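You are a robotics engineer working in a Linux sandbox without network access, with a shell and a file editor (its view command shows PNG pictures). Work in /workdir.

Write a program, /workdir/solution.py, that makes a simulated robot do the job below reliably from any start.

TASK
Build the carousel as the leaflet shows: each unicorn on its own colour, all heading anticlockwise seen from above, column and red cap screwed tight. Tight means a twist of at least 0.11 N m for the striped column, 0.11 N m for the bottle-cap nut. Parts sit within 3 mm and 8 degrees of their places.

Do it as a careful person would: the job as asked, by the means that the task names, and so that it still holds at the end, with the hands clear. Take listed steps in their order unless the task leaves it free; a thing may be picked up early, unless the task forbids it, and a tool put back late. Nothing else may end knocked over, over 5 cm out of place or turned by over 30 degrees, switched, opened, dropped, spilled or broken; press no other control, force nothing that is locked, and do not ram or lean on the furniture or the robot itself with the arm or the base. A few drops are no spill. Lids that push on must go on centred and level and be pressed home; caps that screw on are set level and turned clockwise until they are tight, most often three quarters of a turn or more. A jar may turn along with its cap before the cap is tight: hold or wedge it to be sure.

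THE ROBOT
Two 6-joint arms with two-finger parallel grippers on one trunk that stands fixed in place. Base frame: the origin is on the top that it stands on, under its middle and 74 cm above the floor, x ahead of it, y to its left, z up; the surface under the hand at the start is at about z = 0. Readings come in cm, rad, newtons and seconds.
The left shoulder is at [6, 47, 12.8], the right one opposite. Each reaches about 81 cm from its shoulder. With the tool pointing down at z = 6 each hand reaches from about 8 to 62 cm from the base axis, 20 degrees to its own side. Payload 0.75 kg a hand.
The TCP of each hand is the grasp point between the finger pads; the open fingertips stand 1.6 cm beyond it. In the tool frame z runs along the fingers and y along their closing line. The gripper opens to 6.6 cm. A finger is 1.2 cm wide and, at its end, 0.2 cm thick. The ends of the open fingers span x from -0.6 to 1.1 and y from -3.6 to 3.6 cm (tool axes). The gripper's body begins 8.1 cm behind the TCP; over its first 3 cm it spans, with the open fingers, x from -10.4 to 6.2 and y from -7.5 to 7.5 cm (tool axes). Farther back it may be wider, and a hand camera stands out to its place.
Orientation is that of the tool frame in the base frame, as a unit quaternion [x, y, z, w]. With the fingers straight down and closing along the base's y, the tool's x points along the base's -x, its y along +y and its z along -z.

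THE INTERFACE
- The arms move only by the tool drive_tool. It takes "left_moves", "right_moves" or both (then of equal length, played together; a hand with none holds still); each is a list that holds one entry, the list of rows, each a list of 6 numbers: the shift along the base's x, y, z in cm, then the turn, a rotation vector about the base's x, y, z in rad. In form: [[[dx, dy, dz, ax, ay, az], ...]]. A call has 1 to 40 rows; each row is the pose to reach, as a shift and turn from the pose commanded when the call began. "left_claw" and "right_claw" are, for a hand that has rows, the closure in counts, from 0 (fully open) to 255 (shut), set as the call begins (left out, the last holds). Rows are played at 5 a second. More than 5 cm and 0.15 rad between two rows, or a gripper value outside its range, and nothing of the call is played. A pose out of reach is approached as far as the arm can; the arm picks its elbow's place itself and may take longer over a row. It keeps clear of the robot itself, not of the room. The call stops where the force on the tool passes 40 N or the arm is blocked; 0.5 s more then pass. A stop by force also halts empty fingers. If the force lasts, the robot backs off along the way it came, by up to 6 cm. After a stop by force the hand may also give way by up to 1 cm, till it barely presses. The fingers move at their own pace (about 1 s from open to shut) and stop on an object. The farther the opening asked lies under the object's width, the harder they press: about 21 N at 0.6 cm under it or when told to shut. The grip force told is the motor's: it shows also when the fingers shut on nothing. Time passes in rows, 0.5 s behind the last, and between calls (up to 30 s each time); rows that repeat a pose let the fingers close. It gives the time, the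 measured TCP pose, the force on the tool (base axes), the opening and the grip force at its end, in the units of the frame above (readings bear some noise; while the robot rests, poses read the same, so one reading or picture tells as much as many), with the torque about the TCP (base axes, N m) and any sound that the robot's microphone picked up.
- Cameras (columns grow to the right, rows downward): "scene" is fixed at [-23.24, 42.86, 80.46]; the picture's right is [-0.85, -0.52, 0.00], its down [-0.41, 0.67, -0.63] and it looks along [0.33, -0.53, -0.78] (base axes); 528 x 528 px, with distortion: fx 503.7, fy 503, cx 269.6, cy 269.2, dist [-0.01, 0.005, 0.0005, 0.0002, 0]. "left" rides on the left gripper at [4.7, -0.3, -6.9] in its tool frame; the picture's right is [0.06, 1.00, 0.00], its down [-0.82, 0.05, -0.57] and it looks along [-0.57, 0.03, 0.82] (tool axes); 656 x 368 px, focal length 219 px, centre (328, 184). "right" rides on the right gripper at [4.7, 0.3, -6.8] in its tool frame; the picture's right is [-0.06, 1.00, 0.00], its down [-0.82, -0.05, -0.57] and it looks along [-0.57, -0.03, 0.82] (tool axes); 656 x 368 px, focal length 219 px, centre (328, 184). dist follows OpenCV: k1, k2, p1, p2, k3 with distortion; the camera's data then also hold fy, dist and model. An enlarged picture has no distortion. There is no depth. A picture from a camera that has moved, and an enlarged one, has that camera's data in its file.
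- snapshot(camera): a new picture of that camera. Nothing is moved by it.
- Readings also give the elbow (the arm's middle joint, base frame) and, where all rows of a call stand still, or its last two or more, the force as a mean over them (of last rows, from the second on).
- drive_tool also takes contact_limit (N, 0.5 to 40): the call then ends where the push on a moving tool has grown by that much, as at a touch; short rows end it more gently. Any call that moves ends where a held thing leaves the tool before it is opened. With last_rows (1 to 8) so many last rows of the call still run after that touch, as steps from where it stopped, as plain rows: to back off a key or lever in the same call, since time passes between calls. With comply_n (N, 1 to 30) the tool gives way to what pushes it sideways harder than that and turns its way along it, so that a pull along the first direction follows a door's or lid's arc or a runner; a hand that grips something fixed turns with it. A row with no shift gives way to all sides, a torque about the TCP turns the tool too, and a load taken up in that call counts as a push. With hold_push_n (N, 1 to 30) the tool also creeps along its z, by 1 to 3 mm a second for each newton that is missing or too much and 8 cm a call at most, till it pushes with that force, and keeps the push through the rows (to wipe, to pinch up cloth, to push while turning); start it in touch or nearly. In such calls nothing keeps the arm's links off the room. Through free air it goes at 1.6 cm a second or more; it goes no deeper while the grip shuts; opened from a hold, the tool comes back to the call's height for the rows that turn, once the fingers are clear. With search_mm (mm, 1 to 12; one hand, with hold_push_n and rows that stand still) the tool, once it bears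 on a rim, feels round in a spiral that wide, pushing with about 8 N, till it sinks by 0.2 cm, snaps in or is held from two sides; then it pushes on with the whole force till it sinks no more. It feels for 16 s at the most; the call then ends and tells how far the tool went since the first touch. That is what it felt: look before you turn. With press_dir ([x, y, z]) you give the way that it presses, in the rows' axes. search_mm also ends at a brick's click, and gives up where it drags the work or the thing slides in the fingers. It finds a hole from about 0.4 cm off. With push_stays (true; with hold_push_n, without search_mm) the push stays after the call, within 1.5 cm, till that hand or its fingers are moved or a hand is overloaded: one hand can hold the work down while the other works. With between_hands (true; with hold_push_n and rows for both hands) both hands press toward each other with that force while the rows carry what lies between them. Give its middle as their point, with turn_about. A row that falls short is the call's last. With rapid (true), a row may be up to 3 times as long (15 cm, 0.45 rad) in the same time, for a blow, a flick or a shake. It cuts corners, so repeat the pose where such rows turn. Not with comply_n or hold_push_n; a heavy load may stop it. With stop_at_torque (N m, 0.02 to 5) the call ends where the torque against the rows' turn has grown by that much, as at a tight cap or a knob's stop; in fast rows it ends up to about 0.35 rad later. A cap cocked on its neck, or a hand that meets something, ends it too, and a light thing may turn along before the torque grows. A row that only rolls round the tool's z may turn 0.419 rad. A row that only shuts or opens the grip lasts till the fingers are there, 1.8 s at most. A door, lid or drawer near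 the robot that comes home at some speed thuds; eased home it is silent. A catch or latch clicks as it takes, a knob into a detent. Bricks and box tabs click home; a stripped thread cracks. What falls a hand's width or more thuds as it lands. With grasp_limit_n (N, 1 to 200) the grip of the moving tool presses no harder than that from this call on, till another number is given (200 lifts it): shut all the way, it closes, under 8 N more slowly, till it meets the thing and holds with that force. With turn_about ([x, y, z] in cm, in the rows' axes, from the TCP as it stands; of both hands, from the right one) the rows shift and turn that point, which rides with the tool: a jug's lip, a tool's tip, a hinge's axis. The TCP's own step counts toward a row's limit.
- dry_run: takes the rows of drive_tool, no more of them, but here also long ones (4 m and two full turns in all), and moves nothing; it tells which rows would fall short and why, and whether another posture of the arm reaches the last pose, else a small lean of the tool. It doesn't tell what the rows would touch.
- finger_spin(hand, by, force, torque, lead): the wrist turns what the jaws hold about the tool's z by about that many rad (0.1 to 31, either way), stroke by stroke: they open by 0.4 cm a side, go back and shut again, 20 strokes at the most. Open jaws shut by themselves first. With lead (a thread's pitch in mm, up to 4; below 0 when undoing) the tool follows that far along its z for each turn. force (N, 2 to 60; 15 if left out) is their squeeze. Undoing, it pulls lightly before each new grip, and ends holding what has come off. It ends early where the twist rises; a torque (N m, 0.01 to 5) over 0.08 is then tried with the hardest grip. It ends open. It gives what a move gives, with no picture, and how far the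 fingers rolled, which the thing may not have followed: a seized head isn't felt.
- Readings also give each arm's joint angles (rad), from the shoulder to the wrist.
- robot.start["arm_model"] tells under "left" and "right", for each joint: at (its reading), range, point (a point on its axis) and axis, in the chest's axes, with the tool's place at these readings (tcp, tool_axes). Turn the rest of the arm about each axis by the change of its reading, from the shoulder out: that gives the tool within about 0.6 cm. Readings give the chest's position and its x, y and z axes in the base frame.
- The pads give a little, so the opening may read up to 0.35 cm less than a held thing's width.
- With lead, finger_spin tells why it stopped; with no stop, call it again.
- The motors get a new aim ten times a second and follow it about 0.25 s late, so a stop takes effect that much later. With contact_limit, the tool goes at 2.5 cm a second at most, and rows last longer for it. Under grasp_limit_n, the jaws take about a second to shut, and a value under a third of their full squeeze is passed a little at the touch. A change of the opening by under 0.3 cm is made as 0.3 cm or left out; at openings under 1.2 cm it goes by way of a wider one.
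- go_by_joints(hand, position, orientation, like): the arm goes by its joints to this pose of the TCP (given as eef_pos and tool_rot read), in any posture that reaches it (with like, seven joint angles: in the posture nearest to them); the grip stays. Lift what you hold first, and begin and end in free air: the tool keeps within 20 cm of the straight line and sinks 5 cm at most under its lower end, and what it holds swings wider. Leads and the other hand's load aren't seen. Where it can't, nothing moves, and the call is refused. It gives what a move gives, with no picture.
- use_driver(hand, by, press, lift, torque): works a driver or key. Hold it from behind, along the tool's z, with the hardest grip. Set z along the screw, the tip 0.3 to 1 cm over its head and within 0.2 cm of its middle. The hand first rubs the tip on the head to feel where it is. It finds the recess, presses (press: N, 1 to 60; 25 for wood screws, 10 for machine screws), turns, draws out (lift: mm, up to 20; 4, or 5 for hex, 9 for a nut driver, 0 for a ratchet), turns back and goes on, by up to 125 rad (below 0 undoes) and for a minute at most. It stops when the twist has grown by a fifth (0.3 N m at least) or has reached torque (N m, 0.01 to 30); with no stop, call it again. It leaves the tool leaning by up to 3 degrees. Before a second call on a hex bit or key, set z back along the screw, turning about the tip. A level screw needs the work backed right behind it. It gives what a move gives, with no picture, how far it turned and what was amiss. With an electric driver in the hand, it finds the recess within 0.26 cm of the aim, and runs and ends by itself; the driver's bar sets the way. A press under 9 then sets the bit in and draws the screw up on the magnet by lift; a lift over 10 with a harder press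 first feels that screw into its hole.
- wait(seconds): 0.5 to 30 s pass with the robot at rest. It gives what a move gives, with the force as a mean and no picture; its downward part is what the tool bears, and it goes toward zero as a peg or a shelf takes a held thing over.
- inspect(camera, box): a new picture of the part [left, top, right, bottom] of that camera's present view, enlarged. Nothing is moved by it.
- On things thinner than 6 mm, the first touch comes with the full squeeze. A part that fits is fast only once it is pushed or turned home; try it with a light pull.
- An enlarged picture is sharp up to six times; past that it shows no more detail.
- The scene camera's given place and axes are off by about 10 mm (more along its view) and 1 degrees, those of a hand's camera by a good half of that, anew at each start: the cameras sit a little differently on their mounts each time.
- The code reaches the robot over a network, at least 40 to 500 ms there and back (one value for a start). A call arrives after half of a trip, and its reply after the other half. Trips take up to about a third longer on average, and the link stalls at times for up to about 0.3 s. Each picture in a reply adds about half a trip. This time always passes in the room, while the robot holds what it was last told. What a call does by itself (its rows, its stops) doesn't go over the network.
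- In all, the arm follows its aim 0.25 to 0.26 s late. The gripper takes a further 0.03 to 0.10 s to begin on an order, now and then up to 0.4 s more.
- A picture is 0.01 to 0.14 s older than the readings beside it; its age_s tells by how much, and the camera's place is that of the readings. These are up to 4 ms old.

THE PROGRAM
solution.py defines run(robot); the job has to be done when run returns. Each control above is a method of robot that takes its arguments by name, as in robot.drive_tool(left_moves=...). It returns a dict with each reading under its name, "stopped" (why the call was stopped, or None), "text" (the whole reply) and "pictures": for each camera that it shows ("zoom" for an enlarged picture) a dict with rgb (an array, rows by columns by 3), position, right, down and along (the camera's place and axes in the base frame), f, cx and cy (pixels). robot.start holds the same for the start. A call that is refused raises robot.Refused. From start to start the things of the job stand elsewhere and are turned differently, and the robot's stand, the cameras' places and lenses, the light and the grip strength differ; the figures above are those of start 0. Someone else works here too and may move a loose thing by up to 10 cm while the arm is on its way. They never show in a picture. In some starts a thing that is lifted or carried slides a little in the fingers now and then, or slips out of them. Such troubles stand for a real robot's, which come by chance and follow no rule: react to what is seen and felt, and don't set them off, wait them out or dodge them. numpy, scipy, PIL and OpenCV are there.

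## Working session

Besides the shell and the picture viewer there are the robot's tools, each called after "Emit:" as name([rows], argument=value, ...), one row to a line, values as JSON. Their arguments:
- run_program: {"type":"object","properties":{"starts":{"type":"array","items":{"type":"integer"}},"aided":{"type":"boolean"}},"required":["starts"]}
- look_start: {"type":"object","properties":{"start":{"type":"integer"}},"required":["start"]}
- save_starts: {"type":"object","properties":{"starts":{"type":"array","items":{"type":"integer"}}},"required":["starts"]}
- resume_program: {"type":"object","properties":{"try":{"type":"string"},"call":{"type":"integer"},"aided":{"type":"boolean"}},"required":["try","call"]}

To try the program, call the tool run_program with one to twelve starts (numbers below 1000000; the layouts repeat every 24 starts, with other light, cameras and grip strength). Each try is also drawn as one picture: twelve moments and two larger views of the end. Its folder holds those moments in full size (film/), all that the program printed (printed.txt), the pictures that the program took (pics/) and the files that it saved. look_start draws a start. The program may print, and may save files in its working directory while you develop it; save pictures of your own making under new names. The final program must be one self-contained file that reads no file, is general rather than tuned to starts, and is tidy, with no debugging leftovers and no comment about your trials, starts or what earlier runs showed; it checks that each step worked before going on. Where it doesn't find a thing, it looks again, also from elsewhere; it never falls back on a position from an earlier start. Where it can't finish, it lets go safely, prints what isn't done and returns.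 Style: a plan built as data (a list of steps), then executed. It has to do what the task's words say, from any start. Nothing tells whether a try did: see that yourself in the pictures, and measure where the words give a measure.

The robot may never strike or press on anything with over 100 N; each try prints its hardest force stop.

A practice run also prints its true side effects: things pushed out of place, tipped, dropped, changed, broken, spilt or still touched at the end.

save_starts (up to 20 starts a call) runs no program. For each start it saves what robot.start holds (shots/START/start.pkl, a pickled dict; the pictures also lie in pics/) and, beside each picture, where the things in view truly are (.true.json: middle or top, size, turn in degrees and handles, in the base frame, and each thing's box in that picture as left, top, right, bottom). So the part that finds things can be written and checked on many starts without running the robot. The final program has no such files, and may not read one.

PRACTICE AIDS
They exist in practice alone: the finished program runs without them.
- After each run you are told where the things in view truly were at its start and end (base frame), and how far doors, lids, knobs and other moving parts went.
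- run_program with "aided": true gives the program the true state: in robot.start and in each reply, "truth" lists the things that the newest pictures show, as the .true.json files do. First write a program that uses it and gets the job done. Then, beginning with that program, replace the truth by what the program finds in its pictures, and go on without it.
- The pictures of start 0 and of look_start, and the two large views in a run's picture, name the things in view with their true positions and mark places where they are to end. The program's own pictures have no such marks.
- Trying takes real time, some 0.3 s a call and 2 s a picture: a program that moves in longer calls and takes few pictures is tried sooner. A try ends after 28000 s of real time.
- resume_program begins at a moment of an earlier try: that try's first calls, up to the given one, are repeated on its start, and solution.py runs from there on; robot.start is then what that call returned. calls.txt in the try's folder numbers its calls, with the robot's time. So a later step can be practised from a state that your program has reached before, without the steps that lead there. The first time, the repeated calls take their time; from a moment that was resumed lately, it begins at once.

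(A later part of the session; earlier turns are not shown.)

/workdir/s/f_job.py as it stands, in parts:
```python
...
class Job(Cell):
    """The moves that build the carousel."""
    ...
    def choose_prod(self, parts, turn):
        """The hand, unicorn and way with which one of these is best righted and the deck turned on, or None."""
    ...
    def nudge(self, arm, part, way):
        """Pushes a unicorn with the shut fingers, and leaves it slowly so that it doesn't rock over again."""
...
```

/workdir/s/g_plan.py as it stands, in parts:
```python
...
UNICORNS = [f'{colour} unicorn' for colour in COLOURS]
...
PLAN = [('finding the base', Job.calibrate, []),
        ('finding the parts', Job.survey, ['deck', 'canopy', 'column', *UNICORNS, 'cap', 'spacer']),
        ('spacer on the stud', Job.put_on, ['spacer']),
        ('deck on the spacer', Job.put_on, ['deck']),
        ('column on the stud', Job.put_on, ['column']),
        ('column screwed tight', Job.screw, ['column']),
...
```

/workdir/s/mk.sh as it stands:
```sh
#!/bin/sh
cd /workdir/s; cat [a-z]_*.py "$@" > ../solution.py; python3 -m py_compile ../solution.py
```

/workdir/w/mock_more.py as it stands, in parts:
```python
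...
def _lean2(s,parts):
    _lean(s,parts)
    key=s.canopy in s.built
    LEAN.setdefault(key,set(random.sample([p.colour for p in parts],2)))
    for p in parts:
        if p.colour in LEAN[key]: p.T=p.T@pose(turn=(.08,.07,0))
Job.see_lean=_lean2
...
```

```bash
cd /workdir/s; cat > ../w/x_stress.py <<'E'


def shove(self, parts):
    self.part = self.deck
    prod = next(filter(None, (self.choose_prod(parts, turn) for turn in (30, 18, 10))), None)
    if prod:
        self.nudge(*prod)
PLAN[16:16] = [('shove', shove, UNICORNS), ('right again', Job.straighten, UNICORNS)] * 4
E
cd ../w; sed -i 's/p.T=p.T@pose(turn=(.08,.07,0))/p.T=p.T@pose(turn=(.08,.07*(-1)**COLOURS.index(p.colour),0))/' mock_more.py; (timeout 300 python mock.py 0 > mock/out0.txt 2>&1 &); timeout 300 python mock.py 5 > mock/out5.txt 2>&1; sleep 5; tail mock/out0.txt mock/out5.txt; grep -E "see_lean|choose_prod" mock/0/log.txt mock/5/log.txt | cut -c1-200; cd ../s; ./mk.sh dev.py ../w/x_stress.py
```

```text
==> mock/out0.txt <==
651 c308 s11 deck turned -3
702 c326 s11 deck turned -3
949 c440 s15 deck turned -2
1008 c460 s15 deck turned 2
1035 c470 s17 The carousel is built.
1035 c470 s17 wall 54 peak MB 153

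==> mock/out5.txt <==
686 c321 s11 deck turned -3
739 c339 s11 deck turned -3
992 c455 s15 deck turned -29
1054 c475 s15 deck turned -2
1120 c496 s15 deck turned -30
1187 c517 s15 deck turned -29
1246 c537 s15 deck turned 2
1274 c547 s17 The carousel is built.
1274 c547 s17 wall 68 peak MB 152
mock/0/log.txt:627 c300 see_lean deck -90 pi [4.6, 4.0] 3.8 ye [0.0, 0.0] 0.0 gr [0.0, 0.0] 0.0 bl [0.0, 0.0] 0.0 pu [4.6, 4.0] 3.8  
mock/0/log.txt:627 c300 choose_prod ['pink', 'purple'] turn 0 right pink z [0.0, 0.0, -1.0] x [-0.0, -1.0, -0.0]
mock/0/log.txt:678 c318 see_lean deck -93 pi [0.0, 0.0] 0.0 ye [0.0, 0.0] 0.0 gr [0.0, 0.0] 0.0 bl [0.0, 0.0] 0.0 pu [4.6, 4.0] 3.8  
mock/0/log.txt:678 c318 choose_prod ['purple'] turn 0 right purple z [-0.0, 0.0, -1.0] x [0.34, -0.94, -0.0]
mock/0/log.txt:729 c336 see_lean deck -96 pi [0.0, 0.0] 0.0 ye [0.0, 0.0] 0.0 gr [0.0, 0.0] 0.0 bl [0.0, 0.0] 0.0 pu [0.0, 0.0] 0.0  
mock/0/log.txt:916 c430 see_lean deck -96 pi [0.0, 0.0] 0.0 ye [0.0, 0.0] 0.0 gr [4.6, 4.0] 3.8 bl [4.6, -4.0] 3.8 pu [0.0, 0.0] 0.0  
mock/0/log.txt:916 c430 choose_prod ['green', 'blue'] turn 0 left green z [-0.3, 0.81, -0.5] x [-0.17, 0.47, 0.87]
mock/0/log.txt:976 c450 see_lean deck -98 pi [0.0, 0.0] 0.0 ye [0.0, 0.0] 0.0 gr [0.0, 0.0] 0.0 bl [4.6, -4.0] 3.8 pu [0.0, 0.0] 0.0  
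mock/0/log.txt:976 c450 choose_prod ['blue'] turn 0 left blue z [0.66, 0.56, -0.5] x [-0.38, -0.32, -0.87]
mock/0/log.txt:1035 c470 see_lean deck -96 pi [0.0, 0.0] 0.0 ye [0.0, 0.0] 0.0 gr [0.0, 0.0] 0.0 bl [0.0, 0.0] 0.0 pu [0.0, 0.0] 0.0  
mock/5/log.txt:661 c313 see_lean deck -15 pi [4.6, 4.0] 3.8 ye [0.0, 0.0] 0.0 gr [4.6, 4.0] 3.8 bl [0.0, 0.0] 0.0 pu [0.0, 0.0] 0.0  
mock/5/log.txt:661 c313 choose_prod ['pink', 'green'] turn 0 left green z [-0.0, 0.0, -1.0] x [0.34, -0.94, -0.0]
mock/5/log.txt:713 c331 see_lean deck -18 pi [4.6, 4.0] 3.8 ye [0.0, 0.0] 0.0 gr [0.0, 0.0] 0.0 bl [0.0, 0.0] 0.0 pu [0.0, 0.0] 0.0  
mock/5/log.txt:713 c331 choose_prod ['pink'] turn 0 right pink z [0.0, 0.0, -1.0] x [-0.34, -0.94, -0.0]
mock/5/log.txt:767 c349 see_lean deck -21 pi [0.0, 0.0] 0.0 ye [0.0, 0.0] 0.0 gr [0.0, 0.0] 0.0 bl [0.0, 0.0] 0.0 pu [0.0, 0.0] 0.0  
mock/5/log.txt:952 c444 see_lean deck -21 pi [0.0, 0.0] 0.0 ye [4.6, -4.0] 3.8 gr [4.6, 4.0] 3.8 bl [0.0, 0.0] 0.0 pu [0.0, 0.0] 0.0  
mock/5/log.txt:952 c444 choose_prod ['yellow', 'green'] turn 0 None
mock/5/log.txt:952 c444 choose_prod ['pink', 'yellow', 'green', 'blue', 'purple'] turn 30 right purple z [-0.32, 0.88, -0.34] x [-0.12, 0.32, 0.94]
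mock/5/log.txt:1019 c465 see_lean deck -50 pi [0.0, 0.0] 0.0 ye [4.6, -4.0] 3.8 gr [4.6, 4.0] 3.8 bl [0.0, 0.0] 0.0 pu [0.0, 0.0] 0.0  
mock/5/log.txt:1019 c465 choose_prod ['yellow', 'green'] turn 0 left green z [-0.56, 0.66, -0.5] x [-0.32, 0.38, 0.87]
mock/5/log.txt:1081 c485 see_lean deck -52 pi [0.0, 0.0] 0.0 ye [4.6, -4.0] 3.8 gr [0.0, 0.0] 0.0 bl [0.0, 0.0] 0.0 pu [0.0, 0.0] 0.0  
mock/5/log.txt:1081 c485 choose_prod ['yellow'] turn 0 None
mock/5/log.txt:1081 c485 choose_prod ['pink', 'yellow', 'green', 'blue', 'purple'] turn 30 right purple z [0.32, 0.88, -0.34] x [0.12, 0.32, 0.94]
mock/5/log.txt:1147 c506 see_lean deck -82 pi [0.0, 0.0] 0.0 ye [4.6, -4.0] 3.8 gr [0.0, 0.0] 0.0 bl [0.0, 0.0] 0.0 pu [0.0, 0.0] 0.0  
mock/5/log.txt:1147 c506 choose_prod ['yellow'] turn 0 None
mock/5/log.txt:1147 c506 choose_prod ['pink', 'yellow', 'green', 'blue', 'purple'] turn 30 left green z [0.0, 0.87, -0.5] x [-0.0, 0.5, 0.87]
mock/5/log.txt:1214 c527 see_lean deck -111 pi [0.0, 0.0] 0.0 ye [4.6, -4.0] 3.8 gr [0.0, 0.0] 0.0 bl [0.0, 0.0] 0.0 pu [0.0, 0.0] 0.0  
mock/5/log.txt:1214 c527 choose_prod ['yellow'] turn 0 right yellow z [0.56, 0.66, -0.5] x [-0.32, -0.38, -0.87]
mock/5/log.txt:1274 c547 see_lean deck -108 pi [0.0, 0.0] 0.0 ye [0.0, 0.0] 0.0 gr [0.0, 0.0] 0.0 bl [0.0, 0.0] 0.0 pu [0.0, 0.0] 0.0  
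```

Emit:
run_program(starts=[203,204,205,206,207,208,209,210,211,212,213,214], aided=true)

```text
start 203: the program ran to its end; ended at 1789 s after 647 calls; force stops 0; side effects: none; picture: runs/091_start203/film.png
truly, at the start (base frame, cm): carousel base middle [18.6, -2.9, 3.8], turned -25.0 degrees; wooden spacer middle [3.7, 16.3, 1.3], turned 130.0 degrees; carousel deck middle [3.0, -24.3, 1.6], turned -92.0 degrees; pink carousel unicorn middle [7.9, 24.0, 4.2], turned -90.0 degrees; yellow carousel unicorn middle [1.9, 24.0, 4.2], turned -90.0 degrees; green carousel unicorn middle [13.9, 24.0, 4.2], turned -90.0 degrees; blue carousel unicorn middle [7.9, 15.0, 4.2], turned -90.0 degrees; purple carousel unicorn middle [13.9, 15.0, 4.2], turned -90.0 degrees; striped canopy middle [22.5, -28.5, 3.0], turned 85.0 degrees; striped column middle [22.0, 15.0, 6.8], turned 90.0 degrees; bottle-cap nut middle [15.0, 31.8, 0.7], turned -66.0 degrees; carousel leaflet middle [44.7, 8.2, 13.3], turned -81.0 degrees; canopy board middle [13.8, -27.7, 0.3], turned -95.0 degrees; rider board middle [12.5, 19.5, 1.1], turned -90.0 degrees
truly, at the end (base frame, cm): carousel base middle [18.9, -3.2, 3.8], turned -32.0 degrees; carousel deck middle [18.9, -3.1, 5.4], turned 45.0 degrees; pink carousel unicorn middle [23.0, -7.3, 8.3], turned 45.0 degrees; yellow carousel unicorn middle [24.0, -0.5, 8.3], turned 117.0 degrees; green carousel unicorn middle [18.0, 2.4, 8.3], turned -171.0 degrees; blue carousel unicorn middle [7.1, -5.6, 0.2], turned 63.0 degrees; purple carousel unicorn middle [16.4, -7.9, 8.3], turned -27.0 degrees; striped canopy middle [18.9, -3.1, 15.6], turned 107.0 degrees; striped column middle [18.9, -3.2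, 12.7], turned 83.0 degrees; bottle-cap nut middle [18.9, -3.2, 18.7], turned 68.0 degrees; canopy board middle [13.8, -27.7, 0.3], turned -95.0 degrees; rider board middle [12.4, 20.4, 1.1], turned -91.0 degrees; carousel leaflet middle [44.7, 8.2, 13.3], turned -81.0 degrees
1607 c585 s23 Trouble: the blue unicorn does not sit in its place.
1651 c600 s23 Trouble: the blue unicorn does not sit in its place.
1696 c615 s23 Trouble: the blue unicorn does not sit in its place.
1740 c630 s23 Trouble: the blue unicorn does not sit in its place.
1784 c645 s23 Trouble: the blue unicorn does not sit in its place.
1788 c647 s24 Not done: right again; hands clear
1788 c647 s24 wall 2114 peak MB 172

start 204: the program ran to its end; ended at 1588 s after 637 calls; force stops 0; side effects: none; picture: runs/091_start204/film.png
truly, at the start (base frame, cm): carousel base middle [20.0, -0.4, 3.8], turned -85.0 degrees; wooden spacer middle [2.5, 18.7, 1.3], turned -38.0 degrees; carousel deck middle [6.0, -28.9, 1.6], turned -3.0 degrees; pink carousel unicorn middle [9.7, 25.8, 4.2], turned -86.0 degrees; yellow carousel unicorn middle [3.8, 25.4, 4.2], turned -86.0 degrees; green carousel unicorn middle [15.7, 26.2, 4.2], turned -86.0 degrees; blue carousel unicorn middle [10.3, 16.8, 4.2], turned -86.0 degrees; purple carousel unicorn middle [16.3, 17.2, 4.2], turned -86.0 degrees; striped canopy middle [22.3, -21.5, 3.0], turned 89.0 degrees; striped column middle [24.4, 17.7, 6.8], turned 94.0 degrees; bottle-cap nut middle [19.9, 27.6, 1.3], turned 0.0 degrees; carousel leaflet middle [42.6, -3.1, 13.3], turned -90.0 degrees; rider board middle [14.6, 21.6, 1.1], turned -86.0 degrees; canopy board middle [13.5, -21.4, 0.3], turned -91.0 degrees
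truly, at the end (base frame, cm): carousel base middle [19.9, 0.5, 3.8], turned -84.0 degrees; carousel deck middle [19.9, 0.4, 5.4], turned -148.0 degrees; pink carousel unicorn middle [16.8, 5.4, 8.3], turned -148.0 degrees; yellow carousel unicorn middle [14.3, -1.0, 8.3], turned -76.0 degrees; green carousel unicorn middle [19.5, -5.4, 8.3], turned -4.0 degrees; blue carousel unicorn middle [25.2, -1.4, 8.3], turned 68.0 degrees; purple carousel unicorn middle [23.5, 4.7, 8.3], turned 140.0 degrees; striped canopy middle [19.9, 0.5, 15.6], turned 138.0 degrees; striped column middle [19.9, 0.5, 12.7], turned 86.0 degrees; bottle-cap nut middle [19.9, 0.5, 18.7], turned 44.0 degrees; canopy board middle [13.5, -21.4, 0.3], turned -91.0 degrees; rider board middle [14.5, 21.8, 1.1], turned -86.0 degrees; carousel leaflet middle [42.6, -3.1, 13.3], turned -90.0 degrees
1588 c637 s25 The carousel is built.
1588 c637 s25 wall 1985 peak MB 171

start 205: the program ran to its end; ended at 1408 s after 616 calls; force stops 0; side effects: none; picture: runs/091_start205/film.png
truly, at the start (base frame, cm): carousel base middle [17.5, -1.0, 3.8], turned -107.0 degrees; wooden spacer middle [-1.3, 27.8, 1.1], turned 147.0 degrees; carousel deck middle [0.9, -29.6, 1.6], turned -78.0 degrees; pink carousel unicorn middle [8.7, 24.5, 4.2], turned -92.0 degrees; yellow carousel unicorn middle [2.7, 24.7, 4.2], turned -92.0 degrees; green carousel unicorn middle [14.7, 24.3, 4.2], turned -92.0 degrees; blue carousel unicorn middle [8.4, 15.5, 4.2], turned -92.0 degrees; purple carousel unicorn middle [14.4, 15.3, 4.2], turned -92.0 degrees; striped canopy middle [23.2, -27.5, 3.0], turned -171.0 degrees; striped column middle [22.5, 15.0, 6.8], turned 88.0 degrees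; bottle-cap nut middle [20.8, 26.9, 1.3], turned -113.0 degrees; carousel leaflet middle [43.4, 4.0, 13.3], turned -91.0 degrees; rider board middle [13.1, 19.8, 1.1], turned -92.0 degrees; canopy board middle [12.5, -23.4, 0.3], turned -85.0 degrees
truly, at the end (base frame, cm): carousel base middle [17.5, -1.2, 3.8], turned -107.0 degrees; carousel deck middle [17.4, -1.2, 5.4], turned 110.0 degrees; pink carousel unicorn middle [22.7, 0.7, 8.3], turned 110.0 degrees; yellow carousel unicorn middle [17.2, 4.6, 8.3], turned -178.0 degrees; green carousel unicorn middle [11.6, 8.6, 0.4], turned 39.0 degrees; blue carousel unicorn middle [14.5, -5.7, 8.3], turned -34.0 degrees; purple carousel unicorn middle [20.8, -5.5, 8.3], turned 38.0 degrees; striped canopy middle [17.5, -1.3, 15.6], turned -133.0 degrees; striped column middle [17.5, -1.2, 12.7], turned 87.0 degrees; bottle-cap nut middle [17.5, -1.2, 18.7], turned 63.0 degrees; canopy board middle [12.5, -23.4, 0.3], turned -85.0 degrees; rider board middle [13.2, 20.7, 1.1], turned -93.0 degrees; carousel leaflet middle [43.4, 4.0, 13.3], turned -91.0 degrees
1251 c554 s19 Trouble: the green unicorn does not sit in its place.
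1290 c569 s19 Trouble: the green unicorn does not sit in its place.
1328 c584 s19 Trouble: the green unicorn does not sit in its place.
1366 c599 s19 Trouble: the green unicorn does not sit in its place.
1403 c614 s19 Trouble: the green unicorn does not sit in its place.
1408 c616 s20 Not done: right again; shove; right again; shove; right again; hands clear
1408 c616 s20 wall 1749 peak MB 171

start 206: the program ran to its end; ended at 1607 s after 604 calls; force stops 0; side effects: none; picture: runs/091_start206/film.png
truly, at the start (base frame, cm): carousel base middle [19.8, -4.8, 3.8], turned 116.0 degrees; wooden spacer middle [21.6, 9.9, 1.0], turned 61.0 degrees; carousel deck middle [2.0, -29.0, 1.6], turned 25.0 degrees; pink carousel unicorn middle [7.9, 24.0, 4.2], turned -90.0 degrees; yellow carousel unicorn middle [1.9, 24.0, 4.2], turned -90.0 degrees; green carousel unicorn middle [13.9, 24.0, 4.2], turned -90.0 degrees; blue carousel unicorn middle [7.9, 15.0, 4.2], turned -90.0 degrees; purple carousel unicorn middle [13.9, 15.0, 4.2], turned -90.0 degrees; striped canopy middle [26.4, -33.3, 2.8], turned 174.0 degrees; striped column middle [22.0, 15.0, 6.8], turned 90.0 degrees; bottle-cap nut middle [13.8, 33.2, 0.7], turned -87.0 degrees; carousel leaflet middle [42.8, 0.8, 13.3], turned -89.0 degrees; rider board middle [12.5, 19.5, 1.1], turned -90.0 degrees; canopy board middle [13.5, -25.5, 0.3], turned -90.0 degrees
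truly, at the end (base frame, cm): carousel base middle [19.8, -3.6, 3.8], turned 108.0 degrees; carousel deck middle [19.6, -3.6, 5.4], turned 161.0 degrees; pink carousel unicorn middle [21.3, 1.7, 8.3], turned 161.0 degrees; yellow carousel unicorn middle [15.2, -0.3, 8.3], turned -124.0 degrees; green carousel unicorn middle [14.9, -7.0, 8.3], turned -55.0 degrees; blue carousel unicorn middle [21.4, -9.3, 8.3], turned 17.0 degrees; purple carousel unicorn middle [25.3, -3.8, 8.3], turned 89.0 degrees; striped canopy middle [19.7, -3.6, 15.6], turned -158.0 degrees; striped column middle [19.8, -3.6, 12.7], turned 51.0 degrees; bottle-cap nut middle [19.8, -3.6, 18.7], turned 117.0 degrees; canopy board middle [13.5, -25.5, 0.3], turned -90.0 degrees; rider board middle [12.4, 19.9, 1.1], turned -90.0 degrees; carousel leaflet middle [42.8, 0.8, 13.3], turned -89.0 degrees
1607 c604 s25 The carousel is built.
1607 c604 s25 wall 2020 peak MB 169

start 207: the program ran to its end; ended at 1698 s after 692 calls; force stops 0; side effects: none; picture: runs/091_start207/film.png
truly, at the start (base frame, cm): carousel base middle [16.0, 4.0, 3.8], turned 81.0 degrees; wooden spacer middle [0.6, 18.6, 1.3], turned -73.0 degrees; carousel deck middle [4.3, -27.8, 1.6], turned 158.0 degrees; pink carousel unicorn middle [5.7, 30.4, 4.2], turned -90.0 degrees; yellow carousel unicorn middle [-0.3, 30.5, 4.2], turned -90.0 degrees; green carousel unicorn middle [11.7, 30.4, 4.2], turned -90.0 degrees; blue carousel unicorn middle [5.6, 21.4, 4.2], turned -90.0 degrees; purple carousel unicorn middle [11.6, 21.4, 4.2], turned -90.0 degrees; striped canopy middle [22.5, -18.6, 3.0], turned -84.0 degrees; striped column middle [19.7, 21.3, 6.8], turned 90.0 degrees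; bottle-cap nut middle [21.0, 39.0, 0.7], turned 10.0 degrees; coin chute middle [33.0, -64.5, 4.6], turned 180.0 degrees; carousel leaflet middle [45.6, 12.3, 13.3], turned -101.0 degrees; rider board middle [10.3, 25.9, 1.1], turned -90.0 degrees; canopy board middle [14.1, -22.9, 0.3], turned -90.0 degrees; sorter base middle [31.5, -86.0, 5.1], turned -90.0 degrees
truly, at the end (base frame, cm): carousel base middle [15.9, 4.0, 3.8], turned 81.0 degrees; carousel deck middle [16.0, 4.0, 5.4], turned 11.0 degrees; pink carousel unicorn middle [16.9, -1.3, 8.3], turned 11.0 degrees; yellow carousel unicorn middle [21.4, 3.2, 8.3], turned 83.0 degrees; green carousel unicorn middle [18.1, 9.2, 8.3], turned 155.0 degrees; blue carousel unicorn middle [11.9, 7.8, 8.3], turned -133.0 degrees; purple carousel unicorn middle [10.8, 1.2, 8.3], turned -61.0 degrees; striped canopy middle [15.9, 4.1, 15.6], turned -21.0 degrees; striped column middle [15.9, 4.0, 12.7], turned 71.0 degrees; bottle-cap nut middle [15.9, 4.0, 18.7], turned 71.0 degrees; canopy board middle [14.1, -22.9, 0.3], turned -90.0 degrees; rider board middle [10.5, 26.3, 1.1], turned -90.0 degrees; carousel leaflet middle [45.6, 12.3, 13.3], turned -101.0 degrees
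1698 c692 s25 The carousel is built.
1698 c692 s25 wall 2085 peak MB 169

start 208: the program ran to its end; ended at 1741 s after 635 calls; force stops 0; side effects: none; picture: runs/091_start208/film.png
truly, at the start (base frame, cm): carousel base middle [16.2, -2.3, 3.8], turned 173.0 degrees; wooden spacer middle [-1.7, 16.7, 1.3], turned 173.0 degrees; carousel deck middle [3.0, -26.3, 1.6], turned 96.0 degrees; pink carousel unicorn middle [7.7, 25.4, 4.2], turned -96.0 degrees; yellow carousel unicorn middle [1.8, 26.0, 4.2], turned -96.0 degrees; green carousel unicorn middle [13.7, 24.8, 4.2], turned -96.0 degrees; blue carousel unicorn middle [6.8, 16.5, 4.2], turned -96.0 degrees; purple carousel unicorn middle [12.8, 15.9, 4.2], turned -96.0 degrees; striped canopy middle [21.7, -26.1, 3.0], turned -165.0 degrees; striped column middle [20.9, 15.1, 6.8], turned 84.0 degrees; bottle-cap nut middle [18.5, 26.6, 1.3], turned 70.0 degrees; carousel leaflet middle [44.7, -14.7, 13.3], turned -89.0 degrees; canopy board middle [12.8, -23.1, 0.3], turned -89.0 degrees; rider board middle [11.9, 20.5, 1.1], turned -96.0 degrees
truly, at the end (base frame, cm): carousel base middle [16.1, -2.4, 3.8], turned 173.0 degrees; carousel deck middle [16.0, -2.4, 5.4], turned -149.0 degrees; pink carousel unicorn middle [13.3, 2.2, 8.3], turned -149.0 degrees; yellow carousel unicorn middle [10.6, -3.6, 8.3], turned -78.0 degrees; green carousel unicorn middle [15.7, -8.0, 8.3], turned -5.0 degrees; blue carousel unicorn middle [21.1, -4.6, 8.3], turned 66.0 degrees; purple carousel unicorn middle [19.7, 1.8, 8.3], turned 139.0 degrees; striped canopy middle [16.1, -2.5, 15.6], turned -96.0 degrees; striped column middle [16.1, -2.4, 12.7], turned 89.0 degrees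; bottle-cap nut middle [16.1, -2.4, 18.7], turned 145.0 degrees; canopy board middle [12.8, -23.1, 0.3], turned -89.0 degrees; rider board middle [11.9, 20.5, 1.1], turned -96.0 degrees; carousel leaflet middle [44.7, -14.7, 13.3], turned -89.0 degrees
1741 c635 s25 The carousel is built.
1741 c635 s25 wall 2048 peak MB 169

start 209: the program ran to its end; ended at 1585 s after 660 calls; force stops 0; side effects: none; picture: runs/091_start209/film.png
truly, at the start (base frame, cm): carousel base middle [19.4, -2.9, 3.8], turned -129.0 degrees; wooden spacer middle [17.7, 17.5, 1.3], turned 52.0 degrees; carousel deck middle [6.3, -29.3, 1.6], turned -142.0 degrees; pink carousel unicorn middle [8.1, 23.7, 4.2], turned -89.0 degrees; yellow carousel unicorn middle [2.1, 23.6, 4.2], turned -89.0 degrees; green carousel unicorn middle [14.1, 23.7, 4.2], turned -89.0 degrees; blue carousel unicorn middle [8.2, 14.7, 4.2], turned -89.0 degrees; purple carousel unicorn middle [14.2, 14.7, 4.2], turned -89.0 degrees; striped canopy middle [25.0, -33.8, 2.9], turned -89.0 degrees; striped column middle [22.2, 14.8, 6.8], turned 91.0 degrees; bottle-cap nut middle [18.2, 31.1, 0.7], turned 3.0 degrees; carousel leaflet middle [46.3, -4.6, 13.3], turned -92.0 degrees; rider board middle [12.7, 19.2, 1.1], turned -89.0 degrees; canopy board middle [14.4, -24.9, 0.3], turned -92.0 degrees
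truly, at the end (base frame, cm): carousel base middle [19.3, -2.4, 3.8], turned -129.0 degrees; carousel deck middle [19.2, -2.4, 5.4], turned -175.0 degrees; pink carousel unicorn middle [18.8, 3.2, 8.3], turned -175.0 degrees; yellow carousel unicorn middle [13.6, -1.0, 8.3], turned -103.0 degrees; green carousel unicorn middle [16.5, -6.9, 8.3], turned -31.0 degrees; blue carousel unicorn middle [22.9, -6.6, 8.3], turned 41.0 degrees; purple carousel unicorn middle [24.4, -0.2, 8.3], turned 113.0 degrees; striped canopy middle [19.3, -2.4, 15.6], turned -54.0 degrees; striped column middle [19.3, -2.4, 12.7], turned 1.0 degrees; bottle-cap nut middle [19.3, -2.4, 18.7], turned 41.0 degrees; canopy board middle [14.4, -24.9, 0.3], turned -92.0 degrees; rider board middle [12.7, 19.8, 1.1], turned -89.0 degrees; carousel leaflet middle [46.3, -4.6, 13.3], turned -92.0 degrees
1584 c660 s25 The carousel is built.
1584 c660 s25 wall 1977 peak MB 169

start 210: the program ran to its end; ended at 1486 s after 633 calls; force stops 0; side effects: none; picture: runs/091_start210/film.png
truly, at the start (base frame, cm): carousel base middle [17.9, -0.4, 3.8], turned 178.0 degrees; wooden spacer middle [3.2, 12.2, 1.3], turned -170.0 degrees; carousel deck middle [3.0, -19.5, 1.6], turned -167.0 degrees; pink carousel unicorn middle [6.8, 23.3, 4.2], turned -91.0 degrees; yellow carousel unicorn middle [0.9, 23.5, 4.2], turned -91.0 degrees; green carousel unicorn middle [12.8, 23.2, 4.2], turned -91.0 degrees; blue carousel unicorn middle [6.6, 14.3, 4.2], turned -91.0 degrees; purple carousel unicorn middle [12.6, 14.2, 4.2], turned -91.0 degrees; striped canopy middle [21.1, -25.0, 3.0], turned 91.0 degrees; striped column middle [20.7, 14.0, 6.8], turned 89.0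 degrees; bottle-cap nut middle [14.2, 32.5, 0.7], turned 153.0 degrees; carousel leaflet middle [46.8, 2.5, 13.3], turned -75.0 degrees; canopy board middle [12.3, -25.2, 0.3], turned -89.0 degrees; rider board middle [11.3, 18.7, 1.1], turned -91.0 degrees
truly, at the end (base frame, cm): carousel base middle [17.8, -0.3, 3.8], turned 178.0 degrees; carousel deck middle [17.9, -0.4, 5.4], turned -47.0 degrees; pink carousel unicorn middle [13.8, -4.1, 8.3], turned -47.0 degrees; yellow carousel unicorn middle [20.2, -5.3, 8.3], turned 25.0 degrees; green carousel unicorn middle [23.7, 0.4, 8.3], turned 97.0 degrees; blue carousel unicorn middle [18.7, 5.2, 8.3], turned 169.0 degrees; purple carousel unicorn middle [13.0, 2.4, 8.3], turned -119.0 degrees; striped canopy middle [17.8, -0.2, 15.6], turned 96.0 degrees; striped column middle [17.8, -0.3, 12.7], turned 87.0 degrees; bottle-cap nut middle [17.8, -0.3, 18.7], turned -53.0 degrees; canopy board middle [12.3, -25.2, 0.3], turned -89.0 degrees; rider board middle [11.4, 19.0, 1.1], turned -91.0 degrees; carousel leaflet middle [46.8, 2.5, 13.3], turned -75.0 degrees
1486 c633 s25 The carousel is built.
1486 c633 s25 wall 1856 peak MB 169

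start 211: the program ran to its end; ended at 1397 s after 613 calls; force stops 0; side effects: none; picture: runs/091_start211/film.png
truly, at the start (base frame, cm): carousel base middle [16.6, -2.6, 3.8], turned -7.0 degrees; wooden spacer middle [2.5, 18.1, 1.3], turned -129.0 degrees; carousel deck middle [1.5, -28.6, 1.6], turned -144.0 degrees; pink carousel unicorn middle [9.8, 24.3, 4.2], turned -91.0 degrees; yellow carousel unicorn middle [3.8, 24.4, 4.2], turned -91.0 degrees; green carousel unicorn middle [15.8, 24.3, 4.2], turned -91.0 degrees; blue carousel unicorn middle [9.7, 15.3, 4.2], turned -91.0 degrees; purple carousel unicorn middle [15.7, 15.3, 4.2], turned -91.0 degrees; striped canopy middle [23.8, -33.4, 2.9], turned -92.0 degrees; striped column middle [23.8, 15.2, 6.8], turned 89.0 degrees; bottle-cap nut middle [14.3, 32.0, 0.7], turned 81.0 degrees; carousel leaflet middle [45.7, 3.5, 13.3], turned -86.0 degrees; rider board middle [14.3, 19.8, 1.1], turned -91.0 degrees; canopy board middle [13.2, -26.7, 0.3], turned -90.0 degrees
truly, at the end (base frame, cm): carousel base middle [16.6, -2.2, 3.8], turned -7.0 degrees; carousel deck middle [16.5, -2.1, 5.4], turned 114.0 degrees; pink carousel unicorn middle [21.6, 0.1, 8.3], turned 114.0 degrees; yellow carousel unicorn middle [15.9, 3.4, 8.3], turned -175.0 degrees; green carousel unicorn middle [10.8, -1.0, 8.3], turned -102.0 degrees; blue carousel unicorn middle [13.9, -7.2, 8.3], turned -30.0 degrees; purple carousel unicorn middle [20.2, -6.4, 8.3], turned 42.0 degrees; striped canopy middle [16.5, -2.2, 15.6], turned -37.0 degrees; striped column middle [16.6, -2.2, 12.7], turned 88.0 degrees; bottle-cap nut middle [16.6, -2.2, 18.7], turned 134.0 degrees; canopy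 board middle [13.2, -26.7, 0.3], turned -90.0 degrees; rider board middle [14.3, 19.9, 1.1], turned -91.0 degrees; carousel leaflet middle [45.7, 3.5, 13.3], turned -86.0 degrees
1397 c613 s25 The carousel is built.
1397 c613 s25 wall 1801 peak MB 170

start 212: the program ran to its end; ended at 1471 s after 626 calls; force stops 0; side effects: none; picture: runs/091_start212/film.png
truly, at the start (base frame, cm): carousel base middle [18.0, -1.6, 3.8], turned 169.0 degrees; wooden spacer middle [23.5, 16.0, 1.3], turned -106.0 degrees; carousel deck middle [0.5, -24.1, 1.6], turned -176.0 degrees; pink carousel unicorn middle [6.9, 27.1, 4.2], turned -101.0 degrees; yellow carousel unicorn middle [1.0, 28.2, 4.2], turned -101.0 degrees; green carousel unicorn middle [12.8, 26.0, 4.2], turned -101.0 degrees; blue carousel unicorn middle [5.3, 18.3, 4.2], turned -101.0 degrees; purple carousel unicorn middle [11.2, 17.2, 4.2], turned -101.0 degrees; striped canopy middle [19.0, -30.5, 3.0], turned 112.0 degrees; striped column middle [19.1, 15.7, 6.8], turned 79.0 degrees; bottle-cap nut middle [19.0, 27.4, 1.3], turned 63.0 degrees; carousel leaflet middle [46.0, -3.3, 13.3], turned -100.0 degrees; rider board middle [10.6, 21.9, 1.1], turned -101.0 degrees; canopy board middle [12.1, -24.2, 0.3], turned -84.0 degrees
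truly, at the end (base frame, cm): carousel base middle [18.0, -1.6, 3.8], turned 168.0 degrees; carousel deck middle [17.9, -1.6, 5.4], turned -160.0 degrees; pink carousel unicorn middle [16.1, 3.4, 8.3], turned -160.0 degrees; yellow carousel unicorn middle [12.4, -1.8, 8.3], turned -88.0 degrees; green carousel unicorn middle [16.5, -6.7, 8.3], turned -16.0 degrees; blue carousel unicorn middle [22.8, -4.8, 8.3], turned 56.0 degrees; purple carousel unicorn middle [22.2, 2.0, 8.3], turned 128.0 degrees; striped canopy middle [18.0, -1.6, 15.6], turned 140.0 degrees; striped column middle [18.0, -1.6, 12.7], turned 78.0 degrees; bottle-cap nut middle [18.0, -1.6, 18.7], turned -110.0 degrees; canopy board middle [12.1, -24.2, 0.3], turned -84.0 degrees; rider board middle [10.7, 22.0, 1.1], turned -100.0 degrees; carousel leaflet middle [46.0, -3.3, 13.3], turned -100.0 degrees
1471 c626 s25 The carousel is built.
1471 c626 s25 wall 1762 peak MB 170

start 213: the program ran to its end; ended at 1680 s after 704 calls; force stops 0; side effects: none; picture: runs/091_start213/film.png
truly, at the start (base frame, cm): carousel base middle [16.5, -3.1, 3.8], turned -114.0 degrees; wooden spacer middle [2.5, 20.0, 1.3], turned 81.0 degrees; carousel deck middle [2.4, -27.2, 1.6], turned -158.0 degrees; pink carousel unicorn middle [9.8, 27.9, 4.2], turned -99.0 degrees; yellow carousel unicorn middle [3.8, 28.9, 4.2], turned -99.0 degrees; green carousel unicorn middle [15.7, 27.0, 4.2], turned -99.0 degrees; blue carousel unicorn middle [8.4, 19.0, 4.2], turned -99.0 degrees; purple carousel unicorn middle [14.3, 18.1, 4.2], turned -99.0 degrees; striped canopy middle [23.4, -34.3, 2.8], turned -98.0 degrees; striped column middle [22.3, 16.9, 6.8], turned 81.0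 degrees; bottle-cap nut middle [22.1, 28.0, 1.3], turned 106.0 degrees; carousel leaflet middle [43.3, -10.8, 13.3], turned -90.0 degrees; rider board middle [13.6, 22.8, 1.1], turned -99.0 degrees; canopy board middle [12.1, -25.6, 0.3], turned -96.0 degrees
truly, at the end (base frame, cm): carousel base middle [16.5, -4.7, 3.8], turned -112.0 degrees; carousel deck middle [16.6, -4.7, 5.4], turned -1.0 degrees; pink carousel unicorn middle [22.0, -13.1, 0.4], turned 139.0 degrees; yellow carousel unicorn middle [25.3, -9.7, 0.2], turned -20.0 degrees; green carousel unicorn middle [30.8, -7.7, 2.0], turned -47.0 degrees; blue carousel unicorn middle [13.2, -0.4, 8.3], turned -146.0 degrees; purple carousel unicorn middle [11.2, -6.5, 8.3], turned -73.0 degrees; striped canopy middle [16.5, -4.7, 15.6], turned -74.0 degrees; striped column middle [16.5, -4.7, 12.7], turned 87.0 degrees; bottle-cap nut middle [16.5, -4.7, 18.7], turned 156.0 degrees; rider board middle [13.5, 23.7, 1.1], turned -99.0 degrees; canopy board middle [12.1, -25.6, 0.3], turned -96.0 degrees; carousel leaflet middle [43.3, -10.8, 13.3], turned -90.0 degrees
1535 c642 s17 Trouble: the carousel is not where it was.
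1570 c657 s17 Trouble: the pink unicorn does not sit in its place.
1606 c672 s17 Trouble: the pink unicorn does not sit in its place.
1642 c687 s17 Trouble: the pink unicorn does not sit in its place.
1678 c702 s17 Trouble: the pink unicorn does not sit in its place.
1680 c704 s18 Not done: right again; shove; right again; shove; right again; shove; right again; hands clear
1680 c704 s18 wall 2074 peak MB 170

start 214: the program ran to its end; ended at 1355 s after 611 calls; force stops 0; side effects: none; picture: runs/091_start214/film.png
truly, at the start (base frame, cm): carousel base middle [19.5, -3.7, 3.8], turned -116.0 degrees; wooden spacer middle [21.5, 23.0, 1.3], turned 87.0 degrees; carousel deck middle [2.9, -26.4, 1.6], turned -67.0 degrees; pink carousel unicorn middle [9.7, 26.3, 4.2], turned -85.0 degrees; yellow carousel unicorn middle [3.7, 25.8, 4.2], turned -85.0 degrees; green carousel unicorn middle [15.7, 26.8, 4.2], turned -85.0 degrees; blue carousel unicorn middle [10.4, 17.4, 4.2], turned -85.0 degrees; purple carousel unicorn middle [16.4, 17.8, 4.2], turned -85.0 degrees; striped canopy middle [20.4, -25.5, 3.0], turned 93.0 degrees; striped column middle [24.4, 18.5, 6.8], turned 95.0 degrees; bottle-cap nut middle [19.1, 27.8, 1.3], turned 91.0 degrees; carousel leaflet middle [44.9, -10.4, 13.3], turned -97.0 degrees; rider board middle [14.6, 22.2, 1.1], turned -85.0 degrees; canopy board middle [11.7, -25.9, 0.3], turned -87.0 degrees
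truly, at the end (base frame, cm): carousel base middle [19.2, -3.9, 3.8], turned -114.0 degrees; carousel deck middle [19.2, -3.9, 5.4], turned -175.0 degrees; pink carousel unicorn middle [18.8, 1.7, 8.3], turned -175.0 degrees; yellow carousel unicorn middle [13.8, -2.6, 8.3], turned -103.0 degrees; green carousel unicorn middle [16.5, -8.4, 8.3], turned -31.0 degrees; blue carousel unicorn middle [23.1, -8.3, 8.3], turned 41.0 degrees; purple carousel unicorn middle [24.6, -1.6, 8.3], turned 113.0 degrees; striped canopy middle [19.3, -4.0, 15.6], turned 148.0 degrees; striped column middle [19.2, -3.9, 12.7], turned 97.0 degrees; bottle-cap nut middle [19.2, -3.9, 18.7], turned -152.0 degrees; rider board middle [14.5, 22.8, 1.1], turned -85.0 degrees; canopy board middle [11.7, -25.9, 0.3], turned -87.0 degrees; carousel leaflet middle [44.9, -10.4, 13.3], turned -97.0 degrees
1198 c555 s16 Trouble: the right hand cannot reach that far.
1231 c567 s16 Trouble: the blue unicorn is not where it was.
1269 c579 s16 Trouble: the blue unicorn is not where it was.
1301 c591 s16 Trouble: the pink unicorn is not where it was.
1336 c604 s16 Trouble: the pink unicorn is not where it was.
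1355 c611 s17 Not done: shove; right again; shove; right again; shove; right again; shove; right again; hands clear
1355 c611 s17 wall 1705 peak MB 170
```

```bash
cd /workdir/runs; for d in 091_start203 091_start205 091_start213 091_start214; do echo "== $d"; sed -n '/== unicorns within/,$p' $d/log.txt | grep -vE "register True|search " | cut -c1-210 | head -48; done
```

```text
== 091_start203
1240 c491 == unicorns within 3 mm of their places
1272 c501 see_lean deck 81 pi [4.8, 0.0] 2.5 ye [4.6, 0.0] 2.5 gr [0.2, 0.1] 0.4 bl [-0.3, 0.1] 0.3 pu [-4.6, -0.0] 2.4 pi:5 ye:5 gr:0 bl:0 pu:5 
1272 c501 == shove
1272 c501 choose_prod ['pink', 'yellow', 'green', 'blue', 'purple'] turn 30 right green z [0.16, 0.93, -0.34] x [0.06, 0.34, 0.94]
1289 c505 refit green unicorn 1x[#118 sh 0.80 sup 150 d [0.05, 0.03, 0.35] [-0.0, -0.1, -0.2]]
1292 c506 settle n1 [0.02, -0.01, 0.09] [0.3, 0.5, -0.1]
1320 c512 nudge right green unicorn
1320 c512 == right again
1357 c522 see_lean deck 43 pi [4.8, 1.3] 2.6 ye [4.7, -0.1] 2.5 gr [-0.1, 4.8] 2.4 bl [4.6, 1.4] 2.6 pu [4.6, 1.0] 2.6 pi:5 ye:5 gr:5 bl:5 pu:5 
1357 c522 == shove
1357 c522 choose_prod ['pink', 'yellow', 'green', 'blue', 'purple'] turn 30 right blue z [-0.43, 0.75, -0.5] x [-0.25, 0.43, 0.87]
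1372 c526 refit blue unicorn 2x[#123 sh 0.78 sup 178 d [0.12, 0.29, 0.08] [0.6, 0.2, 0.4]]
1375 c527 settle n1 [0.03, -0.03, 0.04] [-0.1, -0.5, 0.2]
1403 c533 nudge right blue unicorn
1403 c533 == right again
1448 c543 see_lean deck 15 pi [0.0, 4.5] 2.3 ye [-0.0, 0.0] 0.4 gr [-4.7, -0.1] 2.4 bl [4.7, 1.7] 2.8 pu [-4.9, -0.1] 2.4 pi:5 ye:0 gr:5 bl:5 pu:5 
1448 c543 == shove
1448 c543 choose_prod ['pink', 'yellow', 'green', 'blue', 'purple'] turn 30 left yellow z [0.32, 0.88, -0.34] x [0.12, 0.32, 0.94]
1465 c547 refit yellow unicorn 1x[#128 sh 0.84 sup 115 d [0.0, -0.13, 0.51] [-1.1, 0.0, 0.9]]
1468 c548 settle n1 [0.04, 0.17, 0.09] [0.1, -0.5, 0.0]
1496 c554 nudge left yellow unicorn
1496 c554 == right again
1527 c564 see_lean deck -14 pi [-4.6, -0.2] 2.3 ye [-4.6, 0.1] 2.4 gr [-4.7, -0.1] 2.4 bl [-4.6, 0.1] 2.4 pu [-0.1, -0.1] 0.5 pi:5 ye:5 gr:5 bl:5 pu:0 
1527 c564 == shove
1527 c564 choose_prod ['pink', 'yellow', 'green', 'blue', 'purple'] turn 30 left yellow z [-0.16, 0.93, -0.34] x [-0.06, 0.34, 0.94]
1544 c568 refit yellow unicorn 1x[#133 sh 0.79 sup 192 d [0.02, -0.09, 0.54] [-0.9, -0.1, 1.6]]
1547 c569 settle n1 [-0.05, 0.16, 0.12] [0.2, -0.0, 0.1]
1576 c575 nudge left yellow unicorn
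1576 c575 == right again
1607 c585 see_lean FAILED the blue unicorn does not sit in its place 14x[#134,135,136,137 sh 0.87 sup 612 d [-0.0, 0.05, 0.03] [-0.0, -0.1, 0.2]]
1607 c585 PRINT Trouble: the blue unicorn does not sit in its place.
1607 c585 == recover
1651 c600 see_lean FAILED the blue unicorn does not sit in its place 14x[#139,140,141,142 sh 0.88 sup 623 d [-0.01, 0.05, 0.03] [-0.0, -0.1, 0.1]]
1651 c600 PRINT Trouble: the blue unicorn does not sit in its place.
1651 c600 == recover
1696 c615 see_lean FAILED the blue unicorn does not sit in its place 14x[#144,145,146,147 sh 0.87 sup 622 d [-0.01, 0.05, 0.03] [-0.1, -0.1, 0.1]]
1696 c615 PRINT Trouble: the blue unicorn does not sit in its place.
1696 c615 == recover
1740 c630 see_lean FAILED the blue unicorn does not sit in its place 14x[#149,150,151,152 sh 0.87 sup 613 d [-0.01, 0.04, 0.03] [-0.1, -0.1, 0.1]]
1740 c630 PRINT Trouble: the blue unicorn does not sit in its place.
1740 c630 == recover
1784 c645 see_lean FAILED the blue unicorn does not sit in its place 14x[#154,155,156,157 sh 0.88 sup 629 d [-0.01, 0.05, 0.03] [-0.1, -0.1, 0.1]]
1784 c645 PRINT Trouble: the blue unicorn does not sit in its place.
1788 c647 PRINT Not done: right again; hands clear
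1788 c647 PRINT wall 2114 peak MB 172
== 091_start205
1075 c501 == unicorns within 3 mm of their places
1106 c512 see_lean deck 93 pi [-4.5, 0.1] 2.3 ye [-0.1, 0.1] 0.3 gr [0.1, 0.1] 0.5 bl [-0.1, -0.0] 0.4 pu [-0.0, -0.1] 0.4 pi:5 ye:0 gr:0 bl:0 pu:0 
1106 c512 == shove
1106 c512 choose_prod ['pink', 'yellow', 'green', 'blue', 'purple'] turn 30 right green z [0.32, 0.88, -0.34] x [0.12, 0.32, 0.94]
1122 c516 refit green unicorn 1x[#123 sh 0.88 sup 149 d [0.22, 0.01, 0.33] [0.3, -0.3, -0.1]]
1124 c517 settle n1 [-0.09, 0.13, 0.05] [0.4, 0.5, -0.1]
1151 c523 nudge right green unicorn
1151 c523 == right again
1178 c533 see_lean deck 64 pi [0.1, 0.1] 0.4 ye [4.5, 0.0] 2.4 gr [-4.6, 0.1] 2.4 bl [-0.1, 1.8] 1.2 pu [4.7, -0.2] 2.5 pi:0 ye:5 gr:5 bl:2 pu:5 
1178 c533 == shove
1178 c533 choose_prod ['pink', 'yellow', 'green', 'blue', 'purple'] turn 30 left pink z [0.0, 0.87, -0.5] x [-0.0, 0.5, 0.87]
1194 c537 refit pink unicorn 1x[#128 sh 0.79 sup 195 d [-0.2, 0.02, 0.59] [-0.3, 0.0, 0.3]]
1196 c538 settle n1 [-0.01, 0.16, -0.12] [0.4, -0.2, 0.1]
1223 c544 nudge left pink unicorn
1223 c544 == right again
1251 c554 see_lean FAILED the green unicorn does not sit in its place 18x[#129,130,131,132 sh 0.84 sup 646 d [-0.05, -0.03, 0.03] [-4.5, 1.4, -0.0]]
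1251 c554 PRINT Trouble: the green unicorn does not sit in its place.
1251 c554 == recover
1290 c569 see_lean FAILED the green unicorn does not sit in its place 18x[#134,135,136,137 sh 0.84 sup 653 d [-0.04, -0.03, 0.03] [-3.3, 5.2, -0.2]]
1290 c569 PRINT Trouble: the green unicorn does not sit in its place.
1290 c569 == recover
1328 c584 see_lean FAILED the green unicorn does not sit in its place 18x[#139,140,141,142 sh 0.83 sup 656 d [-0.04, -0.03, 0.03] [-8.8, 2.8, -0.1]]
1328 c584 PRINT Trouble: the green unicorn does not sit in its place.
1328 c584 == recover
1366 c599 see_lean FAILED the green unicorn does not sit in its place 18x[#144,145,146,147 sh 0.84 sup 654 d [-0.05, -0.03, 0.04] [1.1, 3.8, -0.2]]
1366 c599 PRINT Trouble: the green unicorn does not sit in its place.
1366 c599 == recover
1403 c614 see_lean FAILED the green unicorn does not sit in its place 18x[#149,150,151,152 sh 0.84 sup 652 d [-0.05, -0.03, 0.04] [-3.2, 5.3, -0.2]]
1403 c614 PRINT Trouble: the green unicorn does not sit in its place.
1408 c616 PRINT Not done: right again; shove; right again; shove; right again; hands clear
1408 c616 PRINT wall 1749 peak MB 171
== 091_start213
1341 c591 == unicorns within 3 mm of their places
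1368 c601 see_lean deck -70 pi [4.6, 0.1] 2.5 ye [0.0, -0.2] 0.4 gr [-4.5, 0.0] 2.4 bl [-4.9, -0.0] 2.4 pu [4.6, 4.6] 3.4 pi:5 ye:0 gr:5 bl:5 pu:7 
1368 c601 choose_prod ['purple'] turn 0 right purple z [0.0, 0.87, -0.5] x [-0.0, 0.5, 0.87]
1384 c605 refit purple unicorn 1x[#131 sh 0.81 sup 191 d [0.34, -0.01, 0.26] [0.5, -0.7, -0.5]]
1386 c606 settle n1 [-0.02, -0.09, 0.09] [0.0, 0.2, -0.0]
1408 c611 nudge right purple unicorn
1442 c621 see_lean deck -70 pi [4.6, 0.1] 2.5 ye [0.0, -0.1] 0.4 gr [-4.5, 0.0] 2.4 bl [-4.8, -0.1] 2.5 pu [4.7, 0.0] 2.5 pi:5 ye:0 gr:5 bl:5 pu:5 
1442 c621 == shove
1442 c621 choose_prod ['pink', 'yellow', 'green', 'blue', 'purple'] turn 30 right pink z [0.0, 0.87, -0.5] x [-0.0, 0.5, 0.87]
1458 c625 refit pink unicorn 1x[#136 sh 0.82 sup 173 d [0.37, -0.03, 0.35] [0.2, -0.2, -1.2]]
1460 c626 settle n1 [0.0, -0.13, -0.13] [-0.4, -0.1, 0.1]
1472 c628 STOPPED right ['carry_out', 'shove', 'nudge', 'play', 'command'] None F [-7.9, -7.4, 2.4] M [-0.18, -0.26, -0.32] open 0.0 ['heard: thud']
1487 c632 nudge right pink unicorn
1487 c632 == right again
1496 c636 register False 55x[#137 sh 0.08 sup 15 d [0.47, 0.13, -0.29] [-0.0, 1.0, 0.0]]
1496 c636 register False 55x[#138 sh 0.07 sup 16 d [0.02, -0.05, 0.17] [-0.1, 1.2, 0.1]]
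1521 c640 STOPPED right ['see_lean', 'views_of', 'travel', 'play', 'command'] None F [3.9, -9.3, -2.2] M [0.14, 0.34, 0.26] open 6.6 ['heard: thud']
1521 c641 register False 55x[#139 sh 0.09 sup 19 d [0.03, -0.26, -0.48] [1.2, 1.0, -0.1]]
1521 c641 register False 55x[#140 sh 0.07 sup 15 d [0.13, -0.27, -0.36] [0.1, 1.2, -0.1]]
1535 c642 see_lean FAILED the carousel is not where it was 
1535 c642 PRINT Trouble: the carousel is not where it was.
1535 c642 == recover
1570 c657 see_lean FAILED the pink unicorn does not sit in its place 6x[#142,143,144,145 sh 0.03 sup 19 d [-0.0, -0.02, 0.02] [0.4, -0.4, -0.1]]
1570 c657 PRINT Trouble: the pink unicorn does not sit in its place.
1570 c657 == recover
1606 c672 see_lean FAILED the pink unicorn does not sit in its place 6x[#147,148,149,150 sh 0.02 sup 17 d [-0.01, -0.01, 0.01] [0.4, -1.9, -0.0]]
1606 c672 PRINT Trouble: the pink unicorn does not sit in its place.
1606 c672 == recover
1642 c687 see_lean FAILED the pink unicorn does not sit in its place 6x[#152,153,154,155 sh 0.02 sup 16 d [0.0, -0.0, -0.0] [-0.5, 0.5, 0.1]]
1642 c687 PRINT Trouble: the pink unicorn does not sit in its place.
1642 c687 == recover
1678 c702 see_lean FAILED the pink unicorn does not sit in its place 6x[#157,158,159,160 sh 0.02 sup 18 d [-0.01, -0.01, -0.0] [0.1, -2.4, -0.1]]
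1678 c702 PRINT Trouble: the pink unicorn does not sit in its place.
1680 c704 PRINT Not done: right again; shove; right again; shove; right again; shove; right again; hands clear
1680 c704 PRINT wall 2074 peak MB 170
== 091_start214
1152 c540 == unicorns within 3 mm of their places
1181 c550 see_lean deck 94 pi [0.1, 0.0] 0.5 ye [-0.1, 0.0] 0.4 gr [-4.6, 0.0] 2.4 bl [4.7, -0.1] 2.5 pu [4.7, 0.0] 2.5 pi:0 ye:0 gr:5 bl:5 pu:5 
1181 c550 == shove
1181 c550 choose_prod ['pink', 'yellow', 'green', 'blue', 'purple'] turn 30 None
1181 c550 choose_prod ['pink', 'yellow', 'green', 'blue', 'purple'] turn 18 right green z [-0.75, 0.63, -0.17] x [0.13, -0.11, -0.98]
1196 c554 refit green unicorn 1x[#127 sh 0.93 sup 187 d [0.3, 0.34, 0.09] [0.5, -0.4, -0.8]]
1198 c555 settle n1 [0.04, -0.05, 0.1] [-0.1, -0.2, 0.2]
1198 c555 nudge FAILED the right hand cannot reach that far 
1198 c555 PRINT Trouble: the right hand cannot reach that far.
1198 c555 == recover
1214 c563 choose_prod ['pink', 'yellow', 'green', 'blue', 'purple'] turn 30 right blue z [-0.75, 0.63, -0.17] x [0.13, -0.11, -0.98]
1231 c567 refit FAILED the blue unicorn is not where it was 17x[#129 sh 0.19 sup 39 d [-0.21, 0.02, -0.22] [-0.9, 0.8, -3.6]]
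1231 c567 nudge FAILED the blue unicorn is not where it was 
1231 c567 PRINT Trouble: the blue unicorn is not where it was.
1231 c567 == recover
1255 c575 choose_prod ['pink', 'yellow', 'green', 'blue', 'purple'] turn 30 None
1255 c575 choose_prod ['pink', 'yellow', 'green', 'blue', 'purple'] turn 18 right blue z [-0.6, 0.72, -0.34] x [-0.22, 0.26, 0.94]
1269 c579 refit FAILED the blue unicorn is not where it was 17x[#131 sh 0.26 sup 56 d [-0.47, -0.17, 0.07] [-3.6, 0.7, -2.3]]
1269 c579 nudge FAILED the blue unicorn is not where it was 
1269 c579 PRINT Trouble: the blue unicorn is not where it was.
1269 c579 == recover
1287 c587 choose_prod ['pink', 'yellow', 'green', 'blue', 'purple'] turn 30 None
1287 c587 choose_prod ['pink', 'yellow', 'green', 'blue', 'purple'] turn 18 left pink z [-0.6, 0.72, -0.34] x [-0.22, 0.26, 0.94]
1301 c591 refit FAILED the pink unicorn is not where it was 17x[#133 sh 0.30 sup 60 d [-0.15, -0.18, 0.24] [-1.3, 3.7, -5.6]]
1301 c591 nudge FAILED the pink unicorn is not where it was 
1301 c591 PRINT Trouble: the pink unicorn is not where it was.
1301 c591 == recover
1325 c600 choose_prod ['pink', 'yellow', 'green', 'blue', 'purple'] turn 30 None
1325 c600 choose_prod ['pink', 'yellow', 'green', 'blue', 'purple'] turn 18 left pink z [-0.6, 0.72, -0.34] x [0.22, -0.26, -0.94]
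1336 c604 refit FAILED the pink unicorn is not where it was 17x[#135 sh 0.36 sup 70 d [-0.07, -0.26, 0.18] [-1.2, 3.9, -5.6]]
1336 c604 nudge FAILED the pink unicorn is not where it was 
1336 c604 PRINT Trouble: the pink unicorn is not where it was.
1355 c611 PRINT Not done: shove; right again; shove; right again; shove; right again; shove; right again; hands clear
1355 c611 PRINT wall 1705 peak MB 170
```

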